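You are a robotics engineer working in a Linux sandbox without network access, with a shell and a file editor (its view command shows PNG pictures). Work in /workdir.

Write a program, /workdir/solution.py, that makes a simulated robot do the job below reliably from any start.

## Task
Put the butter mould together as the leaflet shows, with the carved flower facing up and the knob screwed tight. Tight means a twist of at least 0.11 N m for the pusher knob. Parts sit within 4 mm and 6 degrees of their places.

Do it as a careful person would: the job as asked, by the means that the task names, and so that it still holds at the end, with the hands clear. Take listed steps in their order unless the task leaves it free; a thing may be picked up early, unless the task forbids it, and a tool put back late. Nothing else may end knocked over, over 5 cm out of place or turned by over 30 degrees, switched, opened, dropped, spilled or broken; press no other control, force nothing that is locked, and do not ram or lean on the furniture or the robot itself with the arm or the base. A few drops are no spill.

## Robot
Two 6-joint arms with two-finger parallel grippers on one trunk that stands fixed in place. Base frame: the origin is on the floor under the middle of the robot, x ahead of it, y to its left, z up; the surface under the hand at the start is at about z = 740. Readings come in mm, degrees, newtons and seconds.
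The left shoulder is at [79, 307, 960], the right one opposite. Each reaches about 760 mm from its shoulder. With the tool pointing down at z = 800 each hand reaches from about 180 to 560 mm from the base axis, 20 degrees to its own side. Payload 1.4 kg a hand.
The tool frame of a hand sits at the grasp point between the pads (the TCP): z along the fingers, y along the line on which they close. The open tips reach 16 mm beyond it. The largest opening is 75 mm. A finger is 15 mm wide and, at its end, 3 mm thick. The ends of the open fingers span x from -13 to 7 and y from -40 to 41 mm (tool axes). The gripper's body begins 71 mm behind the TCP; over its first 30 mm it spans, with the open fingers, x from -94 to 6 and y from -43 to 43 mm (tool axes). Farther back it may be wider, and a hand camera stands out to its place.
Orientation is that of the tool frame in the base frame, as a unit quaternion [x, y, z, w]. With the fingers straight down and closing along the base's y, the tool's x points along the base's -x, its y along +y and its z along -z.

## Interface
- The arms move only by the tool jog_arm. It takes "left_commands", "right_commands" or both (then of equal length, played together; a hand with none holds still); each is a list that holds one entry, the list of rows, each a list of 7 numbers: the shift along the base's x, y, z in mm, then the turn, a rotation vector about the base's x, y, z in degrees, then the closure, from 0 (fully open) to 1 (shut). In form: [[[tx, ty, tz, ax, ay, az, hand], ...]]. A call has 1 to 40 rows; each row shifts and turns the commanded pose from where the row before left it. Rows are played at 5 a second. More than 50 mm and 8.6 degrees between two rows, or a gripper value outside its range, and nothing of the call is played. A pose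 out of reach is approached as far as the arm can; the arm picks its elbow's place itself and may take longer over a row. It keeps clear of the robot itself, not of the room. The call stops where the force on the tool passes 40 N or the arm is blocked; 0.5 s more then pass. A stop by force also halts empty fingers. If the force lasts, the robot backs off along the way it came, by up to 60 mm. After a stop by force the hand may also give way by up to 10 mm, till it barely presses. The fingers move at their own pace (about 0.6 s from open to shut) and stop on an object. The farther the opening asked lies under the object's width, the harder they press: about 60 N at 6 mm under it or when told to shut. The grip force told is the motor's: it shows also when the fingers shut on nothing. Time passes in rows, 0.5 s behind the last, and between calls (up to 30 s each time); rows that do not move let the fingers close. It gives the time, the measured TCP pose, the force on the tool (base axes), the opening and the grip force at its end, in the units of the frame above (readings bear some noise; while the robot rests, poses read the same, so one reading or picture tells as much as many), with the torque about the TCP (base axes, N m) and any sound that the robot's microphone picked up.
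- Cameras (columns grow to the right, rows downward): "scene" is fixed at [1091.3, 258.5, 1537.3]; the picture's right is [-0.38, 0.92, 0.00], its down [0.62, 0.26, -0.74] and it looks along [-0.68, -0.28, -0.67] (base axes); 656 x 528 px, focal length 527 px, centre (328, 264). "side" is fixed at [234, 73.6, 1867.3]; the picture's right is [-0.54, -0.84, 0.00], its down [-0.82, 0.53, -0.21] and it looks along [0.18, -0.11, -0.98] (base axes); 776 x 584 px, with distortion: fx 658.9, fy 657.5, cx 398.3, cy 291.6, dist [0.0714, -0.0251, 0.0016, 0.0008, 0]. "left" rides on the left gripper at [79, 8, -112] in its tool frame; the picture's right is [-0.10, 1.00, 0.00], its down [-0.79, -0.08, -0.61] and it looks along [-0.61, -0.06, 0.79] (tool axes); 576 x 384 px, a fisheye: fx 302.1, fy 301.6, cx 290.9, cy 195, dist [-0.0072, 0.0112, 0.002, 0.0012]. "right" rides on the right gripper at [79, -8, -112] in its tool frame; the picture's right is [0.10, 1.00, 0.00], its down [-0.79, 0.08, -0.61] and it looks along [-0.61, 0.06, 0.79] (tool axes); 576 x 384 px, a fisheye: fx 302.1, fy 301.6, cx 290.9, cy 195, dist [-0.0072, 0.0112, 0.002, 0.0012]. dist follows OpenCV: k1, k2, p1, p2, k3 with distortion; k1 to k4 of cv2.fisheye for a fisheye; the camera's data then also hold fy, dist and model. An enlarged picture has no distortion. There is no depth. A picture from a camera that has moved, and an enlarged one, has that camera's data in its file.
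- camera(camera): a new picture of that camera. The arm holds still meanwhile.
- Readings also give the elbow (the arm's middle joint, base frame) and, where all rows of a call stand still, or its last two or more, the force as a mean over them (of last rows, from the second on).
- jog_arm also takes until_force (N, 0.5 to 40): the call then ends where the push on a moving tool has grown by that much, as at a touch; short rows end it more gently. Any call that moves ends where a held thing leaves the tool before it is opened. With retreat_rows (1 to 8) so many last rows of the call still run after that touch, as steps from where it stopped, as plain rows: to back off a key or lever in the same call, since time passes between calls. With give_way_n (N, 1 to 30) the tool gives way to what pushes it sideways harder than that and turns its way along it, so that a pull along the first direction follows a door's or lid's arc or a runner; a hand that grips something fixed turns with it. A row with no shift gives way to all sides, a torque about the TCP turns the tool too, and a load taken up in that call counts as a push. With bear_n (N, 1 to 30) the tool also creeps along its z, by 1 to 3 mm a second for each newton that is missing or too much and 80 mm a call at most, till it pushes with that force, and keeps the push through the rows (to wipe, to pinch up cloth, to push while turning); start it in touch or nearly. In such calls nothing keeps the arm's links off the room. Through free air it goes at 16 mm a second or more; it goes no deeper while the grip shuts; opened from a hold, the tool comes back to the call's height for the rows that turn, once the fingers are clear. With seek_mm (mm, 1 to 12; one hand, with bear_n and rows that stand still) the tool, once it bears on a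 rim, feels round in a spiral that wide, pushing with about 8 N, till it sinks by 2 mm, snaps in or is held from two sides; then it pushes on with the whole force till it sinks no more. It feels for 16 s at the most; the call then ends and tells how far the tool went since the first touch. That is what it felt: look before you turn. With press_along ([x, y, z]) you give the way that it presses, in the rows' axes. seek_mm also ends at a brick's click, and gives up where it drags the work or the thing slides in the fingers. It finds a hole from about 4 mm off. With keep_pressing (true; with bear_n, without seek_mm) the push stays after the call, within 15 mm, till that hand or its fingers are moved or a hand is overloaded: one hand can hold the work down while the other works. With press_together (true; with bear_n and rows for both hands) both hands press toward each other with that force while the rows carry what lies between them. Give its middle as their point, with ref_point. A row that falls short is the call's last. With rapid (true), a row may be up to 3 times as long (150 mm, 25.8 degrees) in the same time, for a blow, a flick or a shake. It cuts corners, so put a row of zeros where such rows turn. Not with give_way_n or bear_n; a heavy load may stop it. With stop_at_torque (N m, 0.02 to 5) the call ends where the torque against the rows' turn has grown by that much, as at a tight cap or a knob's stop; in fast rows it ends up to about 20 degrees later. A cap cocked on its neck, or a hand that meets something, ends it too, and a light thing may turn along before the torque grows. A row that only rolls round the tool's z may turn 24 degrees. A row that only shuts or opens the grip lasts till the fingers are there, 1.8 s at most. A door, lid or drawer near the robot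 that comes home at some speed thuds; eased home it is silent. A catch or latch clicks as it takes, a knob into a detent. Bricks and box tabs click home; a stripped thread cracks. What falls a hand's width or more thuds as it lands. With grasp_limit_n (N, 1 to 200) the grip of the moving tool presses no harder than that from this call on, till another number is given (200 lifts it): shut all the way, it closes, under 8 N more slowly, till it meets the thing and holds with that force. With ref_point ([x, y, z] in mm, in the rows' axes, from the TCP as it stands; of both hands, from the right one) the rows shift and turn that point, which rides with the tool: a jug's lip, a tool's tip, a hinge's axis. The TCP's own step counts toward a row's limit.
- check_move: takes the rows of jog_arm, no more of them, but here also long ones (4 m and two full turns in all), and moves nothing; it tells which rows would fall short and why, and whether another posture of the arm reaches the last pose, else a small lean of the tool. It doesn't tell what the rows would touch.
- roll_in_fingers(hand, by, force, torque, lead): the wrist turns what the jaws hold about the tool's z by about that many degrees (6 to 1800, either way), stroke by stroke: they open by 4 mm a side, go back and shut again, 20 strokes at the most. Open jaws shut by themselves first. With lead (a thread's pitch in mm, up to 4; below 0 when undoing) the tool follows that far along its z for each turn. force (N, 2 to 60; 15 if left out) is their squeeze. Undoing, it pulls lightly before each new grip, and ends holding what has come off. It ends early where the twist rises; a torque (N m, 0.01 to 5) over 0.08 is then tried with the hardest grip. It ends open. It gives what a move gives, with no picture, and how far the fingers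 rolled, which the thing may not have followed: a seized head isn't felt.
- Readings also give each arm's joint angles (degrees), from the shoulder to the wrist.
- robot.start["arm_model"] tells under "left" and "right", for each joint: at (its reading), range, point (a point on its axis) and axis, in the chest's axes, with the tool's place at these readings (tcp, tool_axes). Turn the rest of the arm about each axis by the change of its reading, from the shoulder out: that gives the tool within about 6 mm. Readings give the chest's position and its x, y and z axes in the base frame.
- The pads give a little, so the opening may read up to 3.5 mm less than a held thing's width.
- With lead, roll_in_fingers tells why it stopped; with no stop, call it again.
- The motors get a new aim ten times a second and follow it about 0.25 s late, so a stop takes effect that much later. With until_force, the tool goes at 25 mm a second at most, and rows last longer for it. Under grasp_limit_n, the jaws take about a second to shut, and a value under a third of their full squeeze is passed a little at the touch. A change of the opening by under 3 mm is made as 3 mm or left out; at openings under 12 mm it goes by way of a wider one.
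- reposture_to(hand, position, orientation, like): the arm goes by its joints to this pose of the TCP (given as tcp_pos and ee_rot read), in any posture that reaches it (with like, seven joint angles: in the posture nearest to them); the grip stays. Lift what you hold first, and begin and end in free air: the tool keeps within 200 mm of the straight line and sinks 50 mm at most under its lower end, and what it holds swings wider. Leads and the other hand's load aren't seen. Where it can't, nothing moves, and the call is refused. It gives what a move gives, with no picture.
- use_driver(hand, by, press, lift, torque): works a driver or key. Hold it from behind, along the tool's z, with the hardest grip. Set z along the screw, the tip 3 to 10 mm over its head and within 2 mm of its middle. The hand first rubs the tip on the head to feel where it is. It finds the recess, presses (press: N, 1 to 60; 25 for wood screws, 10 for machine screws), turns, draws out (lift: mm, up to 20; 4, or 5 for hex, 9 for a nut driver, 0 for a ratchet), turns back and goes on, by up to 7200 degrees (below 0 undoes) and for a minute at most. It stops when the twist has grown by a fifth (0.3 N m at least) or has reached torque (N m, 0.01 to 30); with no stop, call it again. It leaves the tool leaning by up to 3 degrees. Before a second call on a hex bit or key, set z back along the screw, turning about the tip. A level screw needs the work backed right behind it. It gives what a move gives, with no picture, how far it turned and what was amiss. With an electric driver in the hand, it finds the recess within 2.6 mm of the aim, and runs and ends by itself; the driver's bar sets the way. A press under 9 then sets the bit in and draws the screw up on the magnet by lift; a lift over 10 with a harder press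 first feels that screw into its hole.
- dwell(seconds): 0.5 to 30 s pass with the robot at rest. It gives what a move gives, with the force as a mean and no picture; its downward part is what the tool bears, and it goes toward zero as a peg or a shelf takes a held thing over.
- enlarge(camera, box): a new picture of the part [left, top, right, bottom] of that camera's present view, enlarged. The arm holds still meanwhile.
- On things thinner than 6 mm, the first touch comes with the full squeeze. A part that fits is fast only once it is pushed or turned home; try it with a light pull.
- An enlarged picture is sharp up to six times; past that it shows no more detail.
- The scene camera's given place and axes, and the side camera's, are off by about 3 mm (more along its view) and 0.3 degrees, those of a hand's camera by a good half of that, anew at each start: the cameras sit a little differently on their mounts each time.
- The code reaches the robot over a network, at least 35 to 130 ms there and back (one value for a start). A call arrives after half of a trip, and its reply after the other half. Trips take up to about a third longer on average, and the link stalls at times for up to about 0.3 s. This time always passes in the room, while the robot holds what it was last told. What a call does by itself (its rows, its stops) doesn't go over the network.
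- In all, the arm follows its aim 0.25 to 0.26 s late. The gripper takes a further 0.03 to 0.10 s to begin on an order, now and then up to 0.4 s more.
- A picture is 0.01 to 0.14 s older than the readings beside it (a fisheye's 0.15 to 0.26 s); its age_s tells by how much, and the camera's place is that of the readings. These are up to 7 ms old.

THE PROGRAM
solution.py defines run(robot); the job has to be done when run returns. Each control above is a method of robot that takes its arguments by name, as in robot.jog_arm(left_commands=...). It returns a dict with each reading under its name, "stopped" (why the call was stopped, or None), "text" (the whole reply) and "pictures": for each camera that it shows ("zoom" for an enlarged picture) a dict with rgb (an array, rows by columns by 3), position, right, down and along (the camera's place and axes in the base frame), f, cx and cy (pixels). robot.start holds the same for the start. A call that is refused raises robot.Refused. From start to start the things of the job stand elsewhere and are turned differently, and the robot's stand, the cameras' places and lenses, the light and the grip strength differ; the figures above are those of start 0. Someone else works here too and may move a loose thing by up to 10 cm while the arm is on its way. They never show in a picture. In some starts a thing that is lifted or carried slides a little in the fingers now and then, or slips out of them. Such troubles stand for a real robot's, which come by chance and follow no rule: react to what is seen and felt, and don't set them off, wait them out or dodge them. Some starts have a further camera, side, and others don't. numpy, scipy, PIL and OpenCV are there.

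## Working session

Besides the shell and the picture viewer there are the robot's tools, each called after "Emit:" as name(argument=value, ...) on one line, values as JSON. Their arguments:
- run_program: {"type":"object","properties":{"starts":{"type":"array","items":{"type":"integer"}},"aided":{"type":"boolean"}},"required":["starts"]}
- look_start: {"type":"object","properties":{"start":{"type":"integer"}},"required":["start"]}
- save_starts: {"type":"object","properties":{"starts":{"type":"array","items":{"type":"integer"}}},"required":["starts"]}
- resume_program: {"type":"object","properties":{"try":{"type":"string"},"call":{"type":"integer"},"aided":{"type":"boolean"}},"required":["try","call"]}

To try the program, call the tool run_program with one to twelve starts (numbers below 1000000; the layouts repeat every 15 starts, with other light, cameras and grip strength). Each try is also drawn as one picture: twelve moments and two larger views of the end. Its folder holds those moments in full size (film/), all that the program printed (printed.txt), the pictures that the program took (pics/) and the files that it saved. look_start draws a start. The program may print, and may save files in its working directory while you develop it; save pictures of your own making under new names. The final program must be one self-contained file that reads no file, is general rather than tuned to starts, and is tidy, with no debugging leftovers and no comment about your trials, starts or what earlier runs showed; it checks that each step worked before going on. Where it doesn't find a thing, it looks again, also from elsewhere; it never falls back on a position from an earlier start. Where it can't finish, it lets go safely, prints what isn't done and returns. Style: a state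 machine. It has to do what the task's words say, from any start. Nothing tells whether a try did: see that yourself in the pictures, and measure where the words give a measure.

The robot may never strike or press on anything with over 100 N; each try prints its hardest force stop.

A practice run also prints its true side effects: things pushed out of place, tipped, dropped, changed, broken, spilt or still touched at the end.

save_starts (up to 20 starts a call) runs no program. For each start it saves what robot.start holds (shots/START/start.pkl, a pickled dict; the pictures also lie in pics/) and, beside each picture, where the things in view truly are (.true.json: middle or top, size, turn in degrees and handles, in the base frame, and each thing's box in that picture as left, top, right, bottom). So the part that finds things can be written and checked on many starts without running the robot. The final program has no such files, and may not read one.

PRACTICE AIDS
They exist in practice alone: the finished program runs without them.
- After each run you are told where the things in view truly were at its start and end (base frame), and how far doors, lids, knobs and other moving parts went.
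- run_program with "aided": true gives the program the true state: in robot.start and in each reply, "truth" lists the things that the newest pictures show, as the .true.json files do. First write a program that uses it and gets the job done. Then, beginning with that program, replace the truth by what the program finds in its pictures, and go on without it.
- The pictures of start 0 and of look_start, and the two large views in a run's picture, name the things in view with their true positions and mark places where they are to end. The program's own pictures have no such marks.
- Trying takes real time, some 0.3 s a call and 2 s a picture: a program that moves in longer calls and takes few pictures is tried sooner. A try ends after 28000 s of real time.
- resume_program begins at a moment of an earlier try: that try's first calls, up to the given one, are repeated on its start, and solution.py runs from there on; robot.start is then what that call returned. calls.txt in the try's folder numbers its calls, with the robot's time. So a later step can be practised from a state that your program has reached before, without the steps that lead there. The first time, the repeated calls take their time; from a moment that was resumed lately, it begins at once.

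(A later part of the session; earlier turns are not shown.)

```bash
cd /workdir && wc -l src/*.py dev/*.py && cat src/a_geom.py src/b_kin.py src/c_shapes.py
```

```text
   79 src/a_geom.py
   58 src/b_kin.py
  168 src/c_shapes.py
  184 src/d_parts.py
  317 src/e_fit.py
   63 src/e_search.py
  168 src/f_robot.py
  110 src/g_world.py
  230 src/h_plan.py
    6 dev/build.py
    7 dev/calls.py
   54 dev/debug.py
   78 dev/exp1.py
   26 dev/exp2.py
   14 dev/exp3.py
   19 dev/layouts.py
   11 dev/load.py
   20 dev/mock.py
   15 dev/mont.py
   24 dev/parfit.py
   15 dev/plancheck.py
   64 dev/shapes0.py
   16 dev/sv.py
   30 dev/util0.py
   40 dev/util1.py
 1816 total
from functools import cached_property

import cv2
import numpy as np
from scipy.spatial import ConvexHull
from scipy.spatial.transform import Rotation


# ---------------------------------------------------------------- rigid motions (mm, degrees)

def vec(*values):
    return np.array(values, float)


def unit(v):
    return v / np.maximum(np.linalg.norm(v, axis=-1, keepdims=True), 1e-12)


def rot(degrees):
    """Rotation matrix of a rotation vector."""
    return cv2.Rodrigues(np.radians(np.asarray(degrees, float)))[0]


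def turn_of(R):
    """Rotation vector of a rotation matrix."""
    return np.degrees(Rotation.from_matrix(R).as_rotvec())


def frame(p=(0, 0, 0), R=None):
    T = np.eye(4)
    T[:3, 3] = p
    if R is not None:
        T[:3, :3] = R
    return T


def flat(x, y, z, yaw=0.0):
    return frame((x, y, z), rot((0, 0, yaw)))


def spin(rx, ry, rz):
    return frame(R=rot((rx, ry, rz)))


def inv(T):
    return frame(-T[:3, :3].T @ T[:3, 3], T[:3, :3].T)


def apply(T, points):
    return np.asarray(points, float) @ T[:3, :3].T + T[:3, 3]


def raised(T, dz):
    return frame((0, 0, dz)) @ T


def nudged(T, step):
    """T shifted by step[:3] and turned about its own origin by step[3:], in the parent's axes."""
    return frame(T[:3, 3] + step[:3], rot(step[3:]) @ T[:3, :3])


def offset(A, B):
    """The step that nudges B into A."""
    return np.r_[A[:3, 3] - B[:3, 3], turn_of(A[:3, :3] @ B[:3, :3].T)]


def yaw_of(T):
    return np.degrees(np.arctan2(T[1, 0], T[0, 0]))


def tilt_of(T):
    return np.degrees(np.arccos(np.clip(T[2, 2], -1, 1)))


def wrap(angle, period=360.0):
    return (angle + period / 2) % period - period / 2


DOWN = spin(0, 180, 0)


# ---------------------------------------------------------------- arm kinematics

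class Linkage:
    """Closed-form kinematics of one arm: a swivel, three pitch joints, a yaw and a roll."""

    def __init__(self, model, chest):
        keep = [0, 1, 3, 4, 5, 6]
        self.at = np.array(model['at'], float)[keep]
        self.range = np.array(model['range'], float)[keep]
        self.points = apply(chest, np.array(model['point'], float)[keep])
        self.axes = unit(np.array(model['axis'], float)[keep] @ chest[:3, :3].T)
        u, _, vt = np.linalg.svd(np.array(model['tool_axes'], float).T)
        self.tool = chest @ frame(model['tcp'], u @ vt)
        P, A = self.points, self.axes
        t = np.linalg.lstsq(np.c_[A[4], -A[5]], P[5] - P[4], rcond=None)[0]
        wrist = P[4] + t[0] * A[4]
        outward = np.cross(A[1], (0, 0, 1))
        self.foot = np.r_[P[0, :2], P[1, 2]]
        self.stub = (P[1] - P[0]) @ outward
        links = [P[2] - P[1], P[3] - P[2], wrist - P[3]]
        self.lengths = [np.linalg.norm(v) for v in links]
        self.bend = np.degrees(np.arctan2(links[1] @ outward, links[1][2])) - self.at[1] - self.at[2]
        self.wrist = apply(inv(self.tool), wrist)
        self.sense = np.sign(A[0, 2])

    def forward(self, q):
        """Tool pose, and each joint's point and axis, at these joint angles."""
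        T = np.eye(4)
        points, axes = [], []
        for p, a, change in zip(self.points, self.axes, q - self.at):
            points.append(apply(T, p))
            axes.append(T[:3, :3] @ a)
            R = rot(a * change)
            T = T @ frame(p - R @ p, R)
        return T @ self.tool, np.array(points), np.array(axes)

    def inverse(self, T):
        """Joint angles for a tool pose, and the degrees left to the nearest limit (below 0: unreachable)."""
        w = apply(T, self.wrist) - self.foot
        swivel = np.arctan2(w[1], w[0])
        outward, across = vec(np.cos(swivel), np.sin(swivel), 0), vec(-np.sin(swivel), np.cos(swivel), 0)
        z = T[:3, 2]
        pitch = np.arctan2(z @ outward, z[2]) % (2 * np.pi)
        yaw = np.arccos(np.clip(self.sense * z @ across, -1, 1))
        back = unit(np.cross(across, z))
        roll = np.arctan2(-(T[:3, 1] @ back), T[:3, 0] @ back)
        a, b, c = self.lengths
        r, h = w @ outward - self.stub - c * np.sin(pitch), w[2] - c * np.cos(pitch)
        span = np.hypot(r, h)
        elbow = np.arccos(np.clip((span ** 2 - a * a - b * b) / (2 * a * b), -1, 1))
        shoulder = np.arctan2(r, h) - np.arctan2(b * np.sin(elbow), a + b * np.cos(elbow))
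        q = np.degrees([self.sense * swivel, shoulder, elbow, pitch - shoulder - elbow, yaw, self.sense * roll])
        q[2] -= self.bend
        q[3] += self.bend
        room = min((q - self.range[:, 0]).min(), (self.range[:, 1] - q).min(), 0.5 * (a + b - span))
        return q, room


# ---------------------------------------------------------------- shapes

UP = vec(0, 0, 1)


class Solid:
    """A convex body."""

    def __init__(self, corners):
        self.corners = np.asarray(corners, float)
        planes = ConvexHull(self.corners).equations
        self.planes = planes[np.unique(planes.round(3), axis=0, return_index=True)[1]]
        self.middle = (self.corners.min(0) + self.corners.max(0)) / 2
        self.radius = np.linalg.norm(self.corners - self.middle, axis=1).max()

    def blocks(self, eye, points):
        """Which of the points this body hides from the eye."""
        rays = points - eye
        share = np.clip(rays @ (self.middle - eye) / (rays * rays).sum(1), 0, 1)
        near = np.flatnonzero(np.linalg.norm(eye + rays * share[:, None] - self.middle, axis=1) < self.radius)
        hidden = np.zeros(len(points), bool)
        if len(near):
            start = self.planes[:, :3] @ eye + self.planes[:, 3]
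            rate = rays[near] @ self.planes[:, :3].T
            t = -start / np.where(np.abs(rate) < 1e-9, 1e-9, rate)
            enter = np.where(rate < 0, t, 0).max(1)
            leave = np.where(rate < 0, 1, t).min(1)
            hidden[near] = np.maximum(enter, 0) < np.minimum(leave, 1)
        return hidden

    def distance(self, points):
        """A lower bound of each point's distance, below 0 inside."""
        return (points @ self.planes[:, :3].T + self.planes[:, 3]).max(1)


class Rod:
    """A row of balls along a line: a rough stand-in for an arm's link."""

    def __init__(self, a, b, girth):
        length = np.linalg.norm(b - a)
        self.centres, self.girth = np.linspace(a, b, 2 + int(length / girth)), girth
        self.middle, self.radius = (a + b) / 2, length / 2 + girth

    def blocks(self, eye, points):
        rays = points - eye
        share = np.clip(rays @ (self.centres - eye).T / (rays * rays).sum(1)[:, None], 0, 1)
        gaps = eye + rays[:, None] * share[..., None] - self.centres
        return (np.linalg.norm(gaps, axis=2) < self.girth).any(1)

    def distance(self, points):
        return np.linalg.norm(points[:, None] - self.centres, axis=2).min(1) - self.girth


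def block(xs, ys, zs):
    return Solid([(x, y, z) for x in xs for y in ys for z in zs])


def compass(count):
    angles = np.arange(count) * 2 * np.pi / count
    return np.c_[np.cos(angles), np.sin(angles), np.zeros(count)]


class Shape:
    """What a thing looks like (edges, outlines of turned parts, face colours) and the room it takes."""

    PITCH = 3.0

    def __init__(self):
        self.edges = np.zeros((0, 14))      # point, tangent, the two faces' normals, rounding, weight
        self.turned = np.zeros((0, 7))      # axis x, axis y, radius, z, outward and upward normal, weight
        self.skin = np.zeros((0, 6))        # point, normal
        self.solids = []

    def _edge(self, points, tangents, first, second, rounding, weight):
        columns = [np.broadcast_to(c, (len(points), 3)) for c in (points, tangents, first, second)]
        self.edges = np.vstack([self.edges, np.c_[tuple(columns + [np.tile((rounding, weight), (len(points), 1))])]])

    def line(self, a, b, first, second, rounding=0.0, weight=1.0):
        length = np.linalg.norm(b - a)
        margin = min(1.0 + rounding, length / 2) / length
        shares = np.linspace(margin, 1 - margin, max(2, round(length / self.PITCH)))
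        self._edge(a + shares[:, None] * (b - a), unit(b - a), first, second, rounding, weight)

    def ring(self, centre, radii, normal=UP, yaw=0.0, count=16, weight=1.0):
        """An ellipse on a level face: a hole's mouth or a carving."""
        c, R = compass(count), rot((0, 0, yaw))
        tangents = unit(np.c_[-c[:, 1] * radii[0], c[:, 0] * radii[1], c[:, 2]]) @ R.T
        self._edge(centre + (c * (*radii, 0)) @ R.T, tangents, normal, normal, 0.0, weight)

    def prism(self, outline, height, rounding=0.0):
        """Edges of an upright prism with an anticlockwise outline."""
        corners = np.c_[np.array(outline, float), np.zeros(len(outline))]
        normals = np.cross(unit(np.roll(corners, -1, 0) - corners), UP)
        for k, (a, n) in enumerate(zip(corners, normals)):
            b, before = corners[(k + 1) % len(corners)], normals[k - 1]
            self.line(a + height * UP, b + height * UP, UP, n, rounding)
            self.line(a, b, -UP, n, rounding, 0.5)
            if np.cross(before, n)[2] > 0:
                self.line(a, a + height * UP, before, n, rounding)

    def slab(self, length, width, height, rounding=0.0):
        x, y = length / 2, width / 2
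        self.prism([(-x, -y), (x, -y), (x, y), (-x, y)], height, rounding)
        self.filled((-x, x), (-y, y), (0, height))

    def filled(self, xs, ys, zs):
        self.solids.append(block(xs, ys, zs))
        spans = np.array([xs, ys, zs], float)
        ticks = [np.linspace(lo + 2, hi - 2, max(2, round((hi - lo) / 9))) for lo, hi in spans]
        for axis in range(3):
            for end in (0, 1):
                grid = [spans[axis, end:end + 1] if k == axis else ticks[k] for k in range(3)]
                points = np.stack(np.meshgrid(*grid), -1).reshape(-1, 3)
                normals = np.tile(np.eye(3)[axis] * (2 * end - 1), (len(points), 1))
                self.skin = np.vstack([self.skin, np.c_[points, normals]])

    def lathe(self, x, y, profile, rims=(), bends=(), weight=1.0, wooden=True):
        """A convex turned body. profile: (radius, z) going up; rims and bends: its sharp and its soft corners."""
        profile = np.array(profile, float)
        steps = np.diff(profile, axis=0)
        normals = unit(np.c_[steps[:, 1], -steps[:, 0]])
        for start, step, normal in zip(profile, steps, normals):
            count = max(1, round(np.linalg.norm(step) / self.PITCH))
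            for share in (np.arange(count) + 0.5) / count:
                self.turned = np.vstack([self.turned, (x, y, *(start + share * step), *normal, weight)])
        normals = np.vstack([(0, -1), normals, (0, 1)])
        for k in (*rims, *bends):
            radius, z = profile[k]
            c = compass(max(14, round(2.5 * radius)))
            faces = [c * normals[j, 0] + UP * normals[j, 1] for j in (k, k + 1)]
            self._edge((x, y, z) + radius * c, np.cross(UP, c), *faces, 0.01 * (k in bends), weight * (1.0 if k else 0.5))
        c = compass(12)
        self.solids.append(Solid(np.vstack([(x, y, z) + radius * c for radius, z in profile])))
        if wooden:
            for (radius, z), (out, up) in zip((profile[1:] + profile[:-1]) / 2, normals[1:-1]):
                self.skin = np.vstack([self.skin, np.c_[(x, y, z) + radius * c, c * out + UP * up]])
            self.skin = np.vstack([self.skin, np.c_[(x, y, profile[-1, 1]) + 0.7 * profile[-1, 0] * c, 0 * c + UP]])

    def contour(self, eye):
        """The edge points that face the eye: places, tangents, weights and places just off the surface."""
        e = self.edges
        place, tangent, first, second = e[:, 0:3], e[:, 3:6], e[:, 6:9], e[:, 9:12]
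        sight = unit(eye - place)
        a, b = (first * sight).sum(1), (second * sight).sum(1)
        between = unit(first + second)
        grazing = unit(np.cross(tangent, sight))
        grazing *= np.sign((grazing * between).sum(1))[:, None]
        crease = np.minimum(a, b) > 0
        facing = np.where(crease[:, None], between, grazing)
        place = place + e[:, 12:13] * (facing - first - second)
        weight = e[:, 13] * np.where(crease & (e[:, 12] > 0), 0.3, 1.0)
        weight = weight * (np.linalg.norm(np.cross(tangent, sight), axis=1) > 0.15)
        seen = (np.maximum(a, b) > 0.02) & (weight > 0)
        found = [(place[seen], tangent[seen], weight[seen], (e[:, 0:3] + 0.3 * between)[seen])]
        t = self.turned
        if len(t):
            away = eye[:2] - t[:, :2]
            cosine = (t[:, 4] * t[:, 2] - t[:, 5] * (eye[2] - t[:, 3])) / (t[:, 4] * np.hypot(*away.T) + 1e-9)
            ok = np.abs(cosine) < 0.97
            t, bearing, swing = t[ok], np.arctan2(away[ok, 1], away[ok, 0]), np.arccos(cosine[ok])
            for angle in (bearing - swing, bearing + swing):
                out = np.c_[np.cos(angle), np.sin(angle), 0 * angle]
                place = t[:, [0, 1, 3]] + t[:, 2:3] * out
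                normal = out * t[:, 4:5] + UP * t[:, 5:6]
                found.append((place, unit(np.cross(normal, eye - place)), t[:, 6], place + 0.3 * normal))
        return [np.concatenate(column) for column in zip(*found)]
```

```bash
cd /workdir && cat src/d_parts.py src/e_fit.py
```

```text
# ---------------------------------------------------------------- the mould's parts and the gripper

TABLE = 740.0
MAT = vec(300, 290, 9)
POST_TOP = 101.0
LIGHT, DARK, GREEN = range(3)


class Kind:
    """One sort of part. Its frame has the origin in the middle of its underside and x along its length."""

    def __init__(self, name, size, colour=LIGHT, period=180.0):
        self.name, self.size, self.colour = name, vec(*size), colour
        self._aspects = {}
        self.period = period                # it looks the same after this turn about z
        self.shape = Shape()
        self.seats = []                     # where parts of this kind belong, in the base board's frame
        self.entry = 0.0                    # how far over its seat it first meets what guides it

    @cached_property
    def corners(self):
        return np.vstack([solid.corners for solid in self.shape.solids])

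    @cached_property
    def points(self):
        return hull_points(self.shape.solids, 6.0)

    def aspect(self, eye):
        """A few of the edge points (places, tangents, weights) and surface points seen from about this side."""
        key = tuple(np.round(unit(eye) * 6).astype(int))
        if key not in self._aspects:
            eye = unit(eye) * 900

            def shown(points):
                return ~np.any([solid.blocks(eye, points) for solid in self.shape.solids], axis=0)

            places, tangents, weights, probes = self.shape.contour(eye)
            edges = np.flatnonzero(shown(probes))
            skin = self.shape.skin[:, :3] + 0.5 * self.shape.skin[:, 3:]
            skin = skin[shown(skin)]
            edges, skin = edges[::1 + len(edges) // 110], skin[::1 + len(skin) // 30]
            self._aspects[key] = places[edges], tangents[edges], weights[edges], skin
        return self._aspects[key]

    def twins(self, pose):
        """The poses in which the part looks the same."""
        return [pose @ spin(0, 0, yaw) for yaw in np.arange(0, 360, self.period or 360)]


def base_kind():
    kind = Kind('base board', (200, 120, POST_TOP))
    kind.shape.slab(199.3, 119.3, 18)
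    for x in (-1, 1):
        kind.shape.lathe(35 * x, 0, [(4.1, 18), (4.1, 23.5), (2.5, 26.1)], rims=(0, 2))
        for y in (-1, 1):
            kind.shape.lathe(80 * x, 36 * y, [(4, 18), (4, 98.3), (2.6, 100.8)], rims=(0, 2))
    return kind


def plate_kind():
    kind = Kind('flower plate', (107, 53, 18))
    kind.shape.slab(*kind.size)
    kind.shape.ring(18 * UP, (3.75, 3.75), count=8)
    for k, way in enumerate(compass(8)):
        kind.shape.ring(18 * UP + 13.5 * way, (7.1, 3.2), yaw=45 * k, count=10)
    for x in (-1, 1):
        for y in (-1, 1):
            kind.shape.ring(vec(37 * x, 9 * y, 18), (11, 4), yaw=28 * x * y, count=14)
    kind.seats, kind.entry = [flat(0, 0, 18)], 8.0
    return kind


def side_kind():
    kind = Kind('side board', (188, 16, 60), period=360.0)
    near, far = 54.8, 68.3
    grooved = [(94, 8), (far, 8), (far, 3), (near, 3), (near, 8)]
    kind.shape.prism([(-94, -8), (94, -8)] + grooved + [(-x, y) for x, y in grooved[::-1]], 60, 0.3)
    kind.shape.filled((-94, 94), (-8, 3), (0, 60))
    for xs in ((-94, -far), (-near, near), (far, 94)):
        kind.shape.filled(xs, (3, 8), (0, 60))
    for x in (-80, 80):
        kind.shape.ring(vec(x, 0, 60), (4.55, 4.55))
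    kind.seats, kind.entry = [flat(0, -36, 18), flat(0, 36, 18, 180)], POST_TOP - 18
    return kind


def end_kind():
    kind = Kind('end board', (65, 12, 60), colour=DARK)
    kind.shape.slab(*kind.size, 1.0)
    kind.seats, kind.entry = [flat(x, 0, 18, 90) for x in (-61.5, 61.5)], 60.0
    return kind


def tie_kind():
    kind = Kind('tie bar', (104, 18, 14), colour=DARK)
    kind.shape.slab(*kind.size, 0.5)
    for x in (-36, 36):
        kind.shape.ring(vec(x, 0, 14), (4.6, 4.6))
    kind.seats, kind.entry = [flat(x, 0, 78, 90) for x in (-80, 80)], POST_TOP - 78
    return kind


def pusher_kind():
    kind = Kind('pusher', (107, 53, 72))
    kind.shape.slab(107, 53, 14, 1.1)
    kind.shape.lathe(0, 0, [(11, 14), (11, 61)], rims=(0, 1))
    kind.shape.lathe(0, 0, [(4, 61), (4, 70.8), (3, 71.8)], rims=(0, 2), wooden=False)
    kind.seats, kind.entry = [flat(0, 0, 36)], 42.0
    return kind


def knob_kind():
    kind = Kind('knob', (42, 42, 36), colour=DARK, period=0.0)
    kind.shape.lathe(0, 0, [(12, 0), (12, 13)], rims=(0,))
    kind.shape.lathe(0, 0, [(12, 13), (19.5, 16), (21, 20), (21, 29), (18, 34), (6, 36)], bends=(1, 2, 3, 4))
    kind.seats, kind.entry = [flat(0, 0, 97)], 11.0
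    return kind


def mat_kind():
    kind = Kind('mat', MAT, colour=GREEN)
    kind.shape.slab(*MAT)
    return kind


BASE, PLATE, SIDE, END, TIE, PUSHER, KNOB, MATS = (
    make() for make in (base_kind, plate_kind, side_kind, end_kind, tie_kind, pusher_kind, knob_kind, mat_kind))
LEAFLET = [PLATE, SIDE, SIDE, END, END, TIE, TIE, PUSHER, KNOB]

WIDEST = 75.0
FINGER = [(16, -8, 3), (0, -20, 6), (-13, -30, 8.5), (-20, -36, 11.5), (-40, -58, 20), (-55, -96, 25), (-66, -96, 25)]
FINGER_FRONT = 7.0                          # FINGER: z, x of the back edge, thickness (tool frame)


def finger_shape(side):
    """The finger on the tool's +y or -y side, with its inner face at y = 0."""
    shape = Shape()
    front, inner, along = vec(1, 0, 0), vec(0, -side, 0), UP
    levels = np.array([[(x, y, z) for x in (FINGER_FRONT, back) for y in (0, side * thick)]
                       for z, back, thick in FINGER], float)
    shape.solids = [Solid(np.vstack(pair)) for pair in zip(levels, levels[1:])]
    for low, high in zip(levels[:3], levels[1:4]):
        outer = unit(np.cross(high[1] - low[1], front)) * -side
        back = unit(np.cross(high[2] - low[2], inner)) * side
        shape.line(low[0], high[0], front, inner, 0.5)
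        shape.line(low[1], high[1], front, outer, 0.5)
        shape.line(low[2], high[2], back, inner, 0.5)
    shape.line(levels[0, 0], levels[0, 1], front, along, 0.5)
    shape.line(levels[0, 0], levels[0, 2], inner, along, 0.5)
    return shape


def palm_shape():
    shape = Shape()
    shape.solids = [block((-98, 8), (-43, 43), (-88, -64)), block((-98, -15), (-30, 30), (-140, -88)),
                    block((-120, 32), (-60, 60), (-200, -140)), block((-15, 70), (-14, 14), (-130, -118))]
    return shape


def hull_points(solids, pitch):
    """Points all over the surfaces of convex bodies, about pitch apart."""
    points = []
    for solid in solids:
        for a, b, c in solid.corners[ConvexHull(solid.corners).simplices]:
            n = int(np.ceil(2 * max(np.linalg.norm(v) for v in (b - a, c - b, a - c)) / pitch))
            i, j = np.nonzero(np.add.outer(np.arange(n + 1), np.arange(n + 1)) <= n)
            points.append(a + np.outer(i, b - a) / n + np.outer(j, c - a) / n)
    points = np.vstack([solid.corners for solid in solids] + points)
    first = np.unique(np.floor(points / pitch), axis=0, return_index=True)[1]
    return np.vstack([solid.corners for solid in solids] + [points[first]])


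FINGERS = {side: finger_shape(side) for side in (-1, 1)}
PALM = palm_shape()
CAMERA_HOUSING = block((68, 102), (-25, 25), (-139, -105))
FINGER_POINTS = {side: hull_points(shape.solids, 5.0) for side, shape in FINGERS.items()}
PALM_POINTS = hull_points(PALM.solids + [CAMERA_HOUSING], 14.0)


def hand_points(opening):
    """Points all over the gripper, in the tool frame."""
    return np.vstack([points + (0, side * opening / 2, 0) for side, points in FINGER_POINTS.items()] + [PALM_POINTS])


# ---------------------------------------------------------------- estimating poses from pictures

class Numbers:
    """Plain unknown numbers."""

    def __init__(self, count):
        self.value = np.zeros(count)

    @staticmethod
    def moved(value, step):
        return value + step


class Node:
    """An unknown pose in its parent's frame (the base frame if there is none), with or without a shape."""

    moved = staticmethod(nudged)

    def __init__(self, value, parent=None, shape=None):
        self.value, self.parent, self.shape = value, parent, shape

    @property
    def pose(self):
        return self.parent.pose @ self.value if self.parent else self.value

    def lineage(self):
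        return [self] + (self.parent.lineage() if self.parent else [])

    def leverage(self, points, directions):
        """How far points of this node move along the directions for each of its six steps."""
        axes = self.parent.pose[:3, :3] if self.parent else np.eye(3)
        return np.c_[directions @ axes, np.radians(np.cross(points - self.pose[:3, 3], directions)) @ axes]


class Belief:
    """All unknowns with their joint covariance: an extended Kalman filter. Doubts are standard deviations."""

    def __init__(self):
        self.unknowns, self.cov = [], np.zeros((0, 0))

    def add(self, unknown, doubt):
        unknown.slot = slice(len(self.cov), len(self.cov) + len(doubt))
        self.unknowns.append(unknown)
        self.cov = np.pad(self.cov, (0, len(doubt)))
        self.loosen(unknown, doubt)
        return unknown

    def loosen(self, unknown, doubt):
        self.cov[unknown.slot, unknown.slot] += np.diag(np.square(doubt))

    def derive(self, unknown, doubt, terms=()):
        """From now on this unknown's error is a sum of (other unknown, matrix) terms, plus fresh doubt."""
        F = np.zeros((len(doubt), len(self.cov)))
        for other, matrix in terms:
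            F[:, other.slot] += matrix
        rows = F @ self.cov
        self.cov[unknown.slot], self.cov[:, unknown.slot] = rows, rows.T
        self.cov[unknown.slot, unknown.slot] = rows @ F.T
        self.loosen(unknown, doubt)

    def doubt(self, unknown):
        return np.sqrt(np.diag(self.cov)[unknown.slot])

    def save(self):
        return [unknown.value for unknown in self.unknowns], self.cov.copy()

    def restore(self, saved):
        for unknown, value in zip(self.unknowns, saved[0]):
            unknown.value = value
        self.cov = saved[1].copy()

    def shift(self, saved, steps):
        """Set all unknowns to their saved values, moved by the steps."""
        for unknown, value in zip(self.unknowns, saved[0]):
            if steps[unknown.slot].any():
                unknown.value = unknown.moved(value, steps[unknown.slot])


def sample(image, uv):
    """Bilinear samples of an image at an array of pixel places."""
    grid = uv.astype(np.float32).reshape(len(uv), -1, 2)
    values = cv2.remap(image, grid, None, cv2.INTER_LINEAR, borderMode=cv2.BORDER_REPLICATE)
    return values.reshape(uv.shape[:-1] + image.shape[2:])


class View:
    """A picture without distortion, the node of the camera that took it, and what may hide things in it."""

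    BINS = 12

    def __init__(self, picture, camera, covers):
        self.rgb = np.ascontiguousarray(picture['rgb'][..., :3]).astype(np.float32)
        self.f, self.centre = picture['f'], vec(picture['cx'], picture['cy']) - 0.5
        self.size = vec(self.rgb.shape[1], self.rgb.shape[0])
        self.camera, self.covers = camera, covers
        self._tensors, self._layers = {}, {}

    def project(self, points):
        x = apply(inv(self.camera.pose), points)
        depth = np.maximum(x[..., 2:], 1.0)
        return x[..., :2] / depth * self.f + self.centre, depth[..., 0]

    def inside(self, uv, margin=3):
        return ((uv > margin) & (uv < self.size - 1 - margin)).all(-1)

    def hidden(self, points, owner):
        eye = self.camera.pose[:3, 3]
        mask = np.zeros(len(points), bool)
        for node in {owner, *self.covers} if len(points) else ():
            back = inv(node.pose)
            own_eye, own_points = apply(back, eye), apply(back, points)
            for solid in node.shape.solids:
                mask |= solid.blocks(own_eye, own_points)
        return mask

    def colours(self):
        """For each pixel, how well it suits light wood, dark wood and a mat (0 to 1), by its redness."""
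        logs = np.log(cv2.GaussianBlur(self.rgb, (0, 0), 1.0) + 4)
        redness = logs[..., 0] - logs[..., 1]
        redness -= np.clip(np.percentile(redness[::4, ::4], 65), 0.15, 0.42)
        return np.dstack([np.interp(redness, *ramp) for ramp in (
            ((-0.24, -0.15, 0.12, 0.22), (0, 1, 1, 0)), ((-0.15, 0, 0.12), (0, 0.4, 1)), ((-0.22, -0.12), (1, 0)))])

    def tensor(self, blur):
        """Colour structure tensor (xx, xy, yy), and the local brightness."""
        if blur not in self._tensors:
            smooth = cv2.GaussianBlur(self.rgb, (0, 0), blur)
            gx, gy = (cv2.Sobel(smooth, cv2.CV_32F, *order, scale=1 / 8) for order in ((1, 0), (0, 1)))
            light = cv2.GaussianBlur(smooth.mean(2), (0, 0), 2 * blur)
            self._tensors[blur] = cv2.merge([(gx * gx).sum(2), (gx * gy).sum(2), (gy * gy).sum(2), light])
        return self._tensors[blur]

    def strength(self, uv, normals, blur):
        """Edge strength across the normals at these places (points x places x 2); about 1 at a faint edge."""
        xx, xy, yy, light = np.moveaxis(sample(self.tensor(blur), uv), -1, 0)
        nx, ny = normals[:, :1], normals[:, 1:]
        across = np.maximum(xx * nx * nx + 2 * xy * nx * ny + yy * ny * ny, 0)
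        along = np.maximum(xx + yy - across, 0)
        return np.maximum(np.sqrt(across) - np.sqrt(along), 0) * np.hypot(blur, 1.2) / (1.2 + 0.035 * light)

    def layers(self, cell):
        """For each direction of edge, a coarse map (a cell is so many pixels) of where there is one."""
        if cell not in self._layers:
            xx, xy, yy, light = cv2.split(self.tensor(1.0))
            size = np.sqrt(np.sqrt((xx - yy) ** 2 + 4 * xy ** 2)) * np.hypot(1.0, 1.2) / (1.2 + 0.035 * light)
            merit, heading = size ** 2 / (size ** 2 + 1.5), np.arctan2(2 * xy, xx - yy)
            maps = []
            for k in range(self.BINS):
                layer = merit * np.maximum(np.cos(heading - np.float32(2 * np.pi * k / self.BINS)), 0) ** 4
                layer = cv2.dilate(layer.astype(np.float32), np.ones((cell + 1, cell + 1), np.uint8))
                maps.append(cv2.GaussianBlur(layer[::cell, ::cell], (0, 0), 0.6))
            self._layers[cell] = np.array(maps)
        return self._layers[cell]


class Trace:
    """The visible edge points of one node in one view."""

    def __init__(self, view, node):
        self.view, self.node = view, node
        T = node.pose
        places, tangents, weights, probes = node.shape.contour(apply(inv(T), view.camera.pose[:3, 3]))
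        uv, depth = view.project(apply(T, places))
        ok = view.inside(uv) & (depth > 20)
        ok[ok] = ~view.hidden(apply(T, probes[ok]), node)
        self.places, self.weights, self.uv = places[ok], weights[ok], uv[ok]
        along = unit(view.project(apply(T, (places + 0.2 * tangents)[ok]))[0] - self.uv)
        self.normals = np.c_[along[:, 1], -along[:, 0]]
        self.scale = view.f / depth[ok]     # pixels per mm

    def __len__(self):
        return len(self.places)

    def scan(self, reach, blur):
        """List the edges in the picture within reach pixels of each point."""
        step = max(0.5, blur / 2)
        offsets = np.arange(-np.ceil(reach / step) - 1, np.ceil(reach / step) + 2) * step
        line = self.uv[:, None] + offsets[:, None] * self.normals[:, None]
        aside = np.c_[-self.normals[:, 1], self.normals[:, 0]] * np.clip(0.4 * self.scale, 0.5, 2.0)[:, None]
        s = sum(self.view.strength(line + k * aside[:, None], self.normals, blur) for k in (-1, 0, 1)) / 3
        left, mid, right = s[:, :-2], s[:, 1:-1], s[:, 2:]
        peak = (mid > left) & (mid >= right)
        bend = np.where(peak, left + right - 2 * mid, -1.0)
        self.found = offsets[1:-1] + step * np.where(peak, 0.5 * (left - right) / np.minimum(bend, -1e-9), 0)
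        self.merit = np.where(peak, mid ** 2 / (mid ** 2 + 1.0), 0) * (mid > 0.4)

    def moved(self):
        """How many pixels each point has moved across its edge since the trace was made."""
        return ((self.view.project(apply(self.node.pose, self.places))[0] - self.uv) * self.normals).sum(1)

    def match(self, spread):
        """Each point's distance to its likeliest edge in pixels, and the weight that this deserves."""
        gaps = self.found - self.moved()[:, None]
        odds = self.merit * np.exp(-0.5 * (gaps / spread) ** 2)
        rows, best = np.arange(len(gaps)), odds.argmax(1)
        noise = 4.0 * (0.25 ** 2 + (0.12 * self.scale) ** 2 + (0.3 * spread) ** 2)
        return gaps[rows, best], odds[rows, best] / (odds.sum(1) + 0.25) * self.weights / noise

    def slopes(self, count):
        """Pixels across the edge for a step of each of the belief's count numbers."""
        points = apply(self.node.pose, self.places)
        camera = self.view.camera.pose
        x = apply(inv(camera), points)
        pull = np.c_[self.normals, -(self.normals * x[:, :2]).sum(1) / x[:, 2]] * (self.view.f / x[:, 2:])
        pull = pull @ camera[:3, :3].T
        own, seer = set(self.node.lineage()), set(self.view.camera.lineage())
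        J = np.zeros((len(self), count))
        for node in own ^ seer:
            J[:, node.slot] = node.leverage(points, pull) * (1 if node in own else -1)
        return J

    def hits(self):
        """For each point, how well it lies on an edge of the picture (0 to 1)."""
        slack = np.maximum(1.0, 0.3 * self.scale)[:, None]
        self.scan(3 * slack.max(), 1.0)
        return (self.merit * np.exp(-0.5 * (self.found / slack) ** 2)).max(1)


def traces_of(view, nodes):
    return [trace for trace in (Trace(view, node) for node in nodes) if len(trace) >= 4]


def support(traces):
    """The share of the edge points that lie on edges of the picture."""
    weight = sum(trace.weights.sum() for trace in traces)
    return sum(trace.hits() @ trace.weights for trace in traces) / weight if weight else 0.0


def warp_slopes(trace, middle):
    """Pixels across the edge for a shift (two), a twist and a zoom about the middle."""
    arms, normals = trace.uv - middle, trace.normals
    return np.c_[normals, arms[:, 0] * normals[:, 1] - arms[:, 1] * normals[:, 0], (arms * normals).sum(1)]


def seek(belief, traces):
    """Slide, twist and zoom the traces over their picture as far as the belief allows.

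    Returns the best few matches, each as a list of every trace's pixels to go across its edges.
    """
    view = traces[0].view
    uv, normals, weights = (np.concatenate([getattr(t, name) for t in traces]) for name in ('uv', 'normals', 'weights'))
    middle = uv.mean(0)
    radius = np.linalg.norm(uv - middle, axis=1).max()
    warps = [warp_slopes(trace, middle) for trace in traces]
    B = np.vstack(warps) / (1, 1, radius, radius)
    gain = np.linalg.solve(B.T @ B + np.eye(4), B.T) @ np.vstack([t.slopes(len(belief.cov)) for t in traces])
    spans = 3 * np.sqrt(np.einsum('ij,jk,ik->i', gain, belief.cov, gain))
    reach = min(spans[:2].max(), 260)
    if spans.max() < 2.5 * np.median(traces[0].scale):
        return []
    cell = max(2, int(np.ceil(reach / 22)))
    cells = int(np.ceil(reach / cell))
    pad = 2 * cells + 4
    layers = np.pad(view.layers(cell), ((0, 0), (pad, pad), (pad, pad)))
    windows = np.lib.stride_tricks.sliding_window_view(layers, (2 * cells + 1,) * 2, axis=(1, 2))
    every = max(1, len(uv) // 200)
    arms, weights = (uv - middle)[::every], weights[::every]
    headings = np.arctan2(normals[::every, 1], normals[::every, 0])
    twists, zooms = (np.linspace(-1, 1, 2 * n + 1) * (n > 0) * min(span / radius, most)
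                     for span, most in zip(spans[2:], (0.4, 0.15)) for n in [min(4, round(span / (2.5 * cell)))])
    matches = []
    for twist in twists:
        kinds = np.round((headings + twist) * view.BINS / np.pi).astype(int) % view.BINS
        for zoom in zooms:
            places = middle + arms @ np.array([[1 + zoom, twist], [-twist, 1 + zoom]])
            corner = np.clip(np.round(places / cell).astype(int) + pad - cells, 0, np.array(windows.shape[2:0:-1]) - 1)
            scores = np.tensordot(weights, windows[kinds, corner[:, 1], corner[:, 0]], 1)
            for _ in range(3):
                row, column = np.unravel_index(scores.argmax(), scores.shape)
                matches.append((scores[row, column], vec((column - cells) * cell, (row - cells) * cell, twist, zoom)))
                scores[max(row - 2, 0):row + 3, max(column - 2, 0):column + 3] = 0
    matches.sort(key=lambda match: -match[0])
    best = []
    for score, warp in matches:
        if score > 0.8 * matches[0][0] and all(np.linalg.norm((warp - other)[:2]) > 2.5 * cell for other in best):
            best.append(warp)
    return [[slopes @ warp for slopes in warps] for warp in best[:3]]


def fit(belief, view, nodes, hint=None, reaches=(2.5, 1.2, 0.6)):
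    """Update the belief so that the nodes' edges lie on the picture's. hint: a match of seek to start from.

    reaches: how many mm to search in each round. Returns the surprise: the update's size in doubts.
    """
    prior = belief.save()
    P, steps = prior[1], np.zeros(len(belief.cov))
    pull, used, H = np.zeros(0), np.zeros(0, int), np.zeros((0, 0))

    def advance(traces, matches):
        J = np.vstack([trace.slopes(len(P)) for trace in traces])
        gaps, weights = (np.concatenate(column) for column in zip(*matches))
        used = np.flatnonzero(J.any(0))
        J = J[:, used]
        H = J.T @ (J * weights[:, None])
        pull = np.linalg.solve(np.eye(len(used)) + H @ P[np.ix_(used, used)], J.T @ (gaps * weights) + H @ steps[used])
        steps[:] = P[:, used] @ pull
        belief.shift(prior, steps)
        return pull, used, H

    if hint:
        traces = traces_of(view, nodes)
        for _ in range(2):
            advance(traces, [(goal - t.moved(), t.weights / (4 * t.scale) ** 2) for t, goal in zip(traces, hint)])
    for reach in reaches:
        traces = traces_of(view, nodes)
        if not traces:
            break
        spreads = [max(0.9, reach * np.median(trace.scale)) for trace in traces]
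        for trace, spread in zip(traces, spreads):
            trace.scan(2.5 * spread, 1.0 if spread < 5 else 2.0)
        for narrowing in (1.0, 0.85, 0.7):
            pull, used, H = advance(traces, [t.match(spread * narrowing) for t, spread in zip(traces, spreads)])
    cov = P - P[:, used] @ np.linalg.solve(np.eye(len(used)) + H @ P[np.ix_(used, used)], H) @ P[used]
    belief.cov = (cov + cov.T) / 2
    return float(np.sqrt(max(pull @ steps[used], 0)))
```

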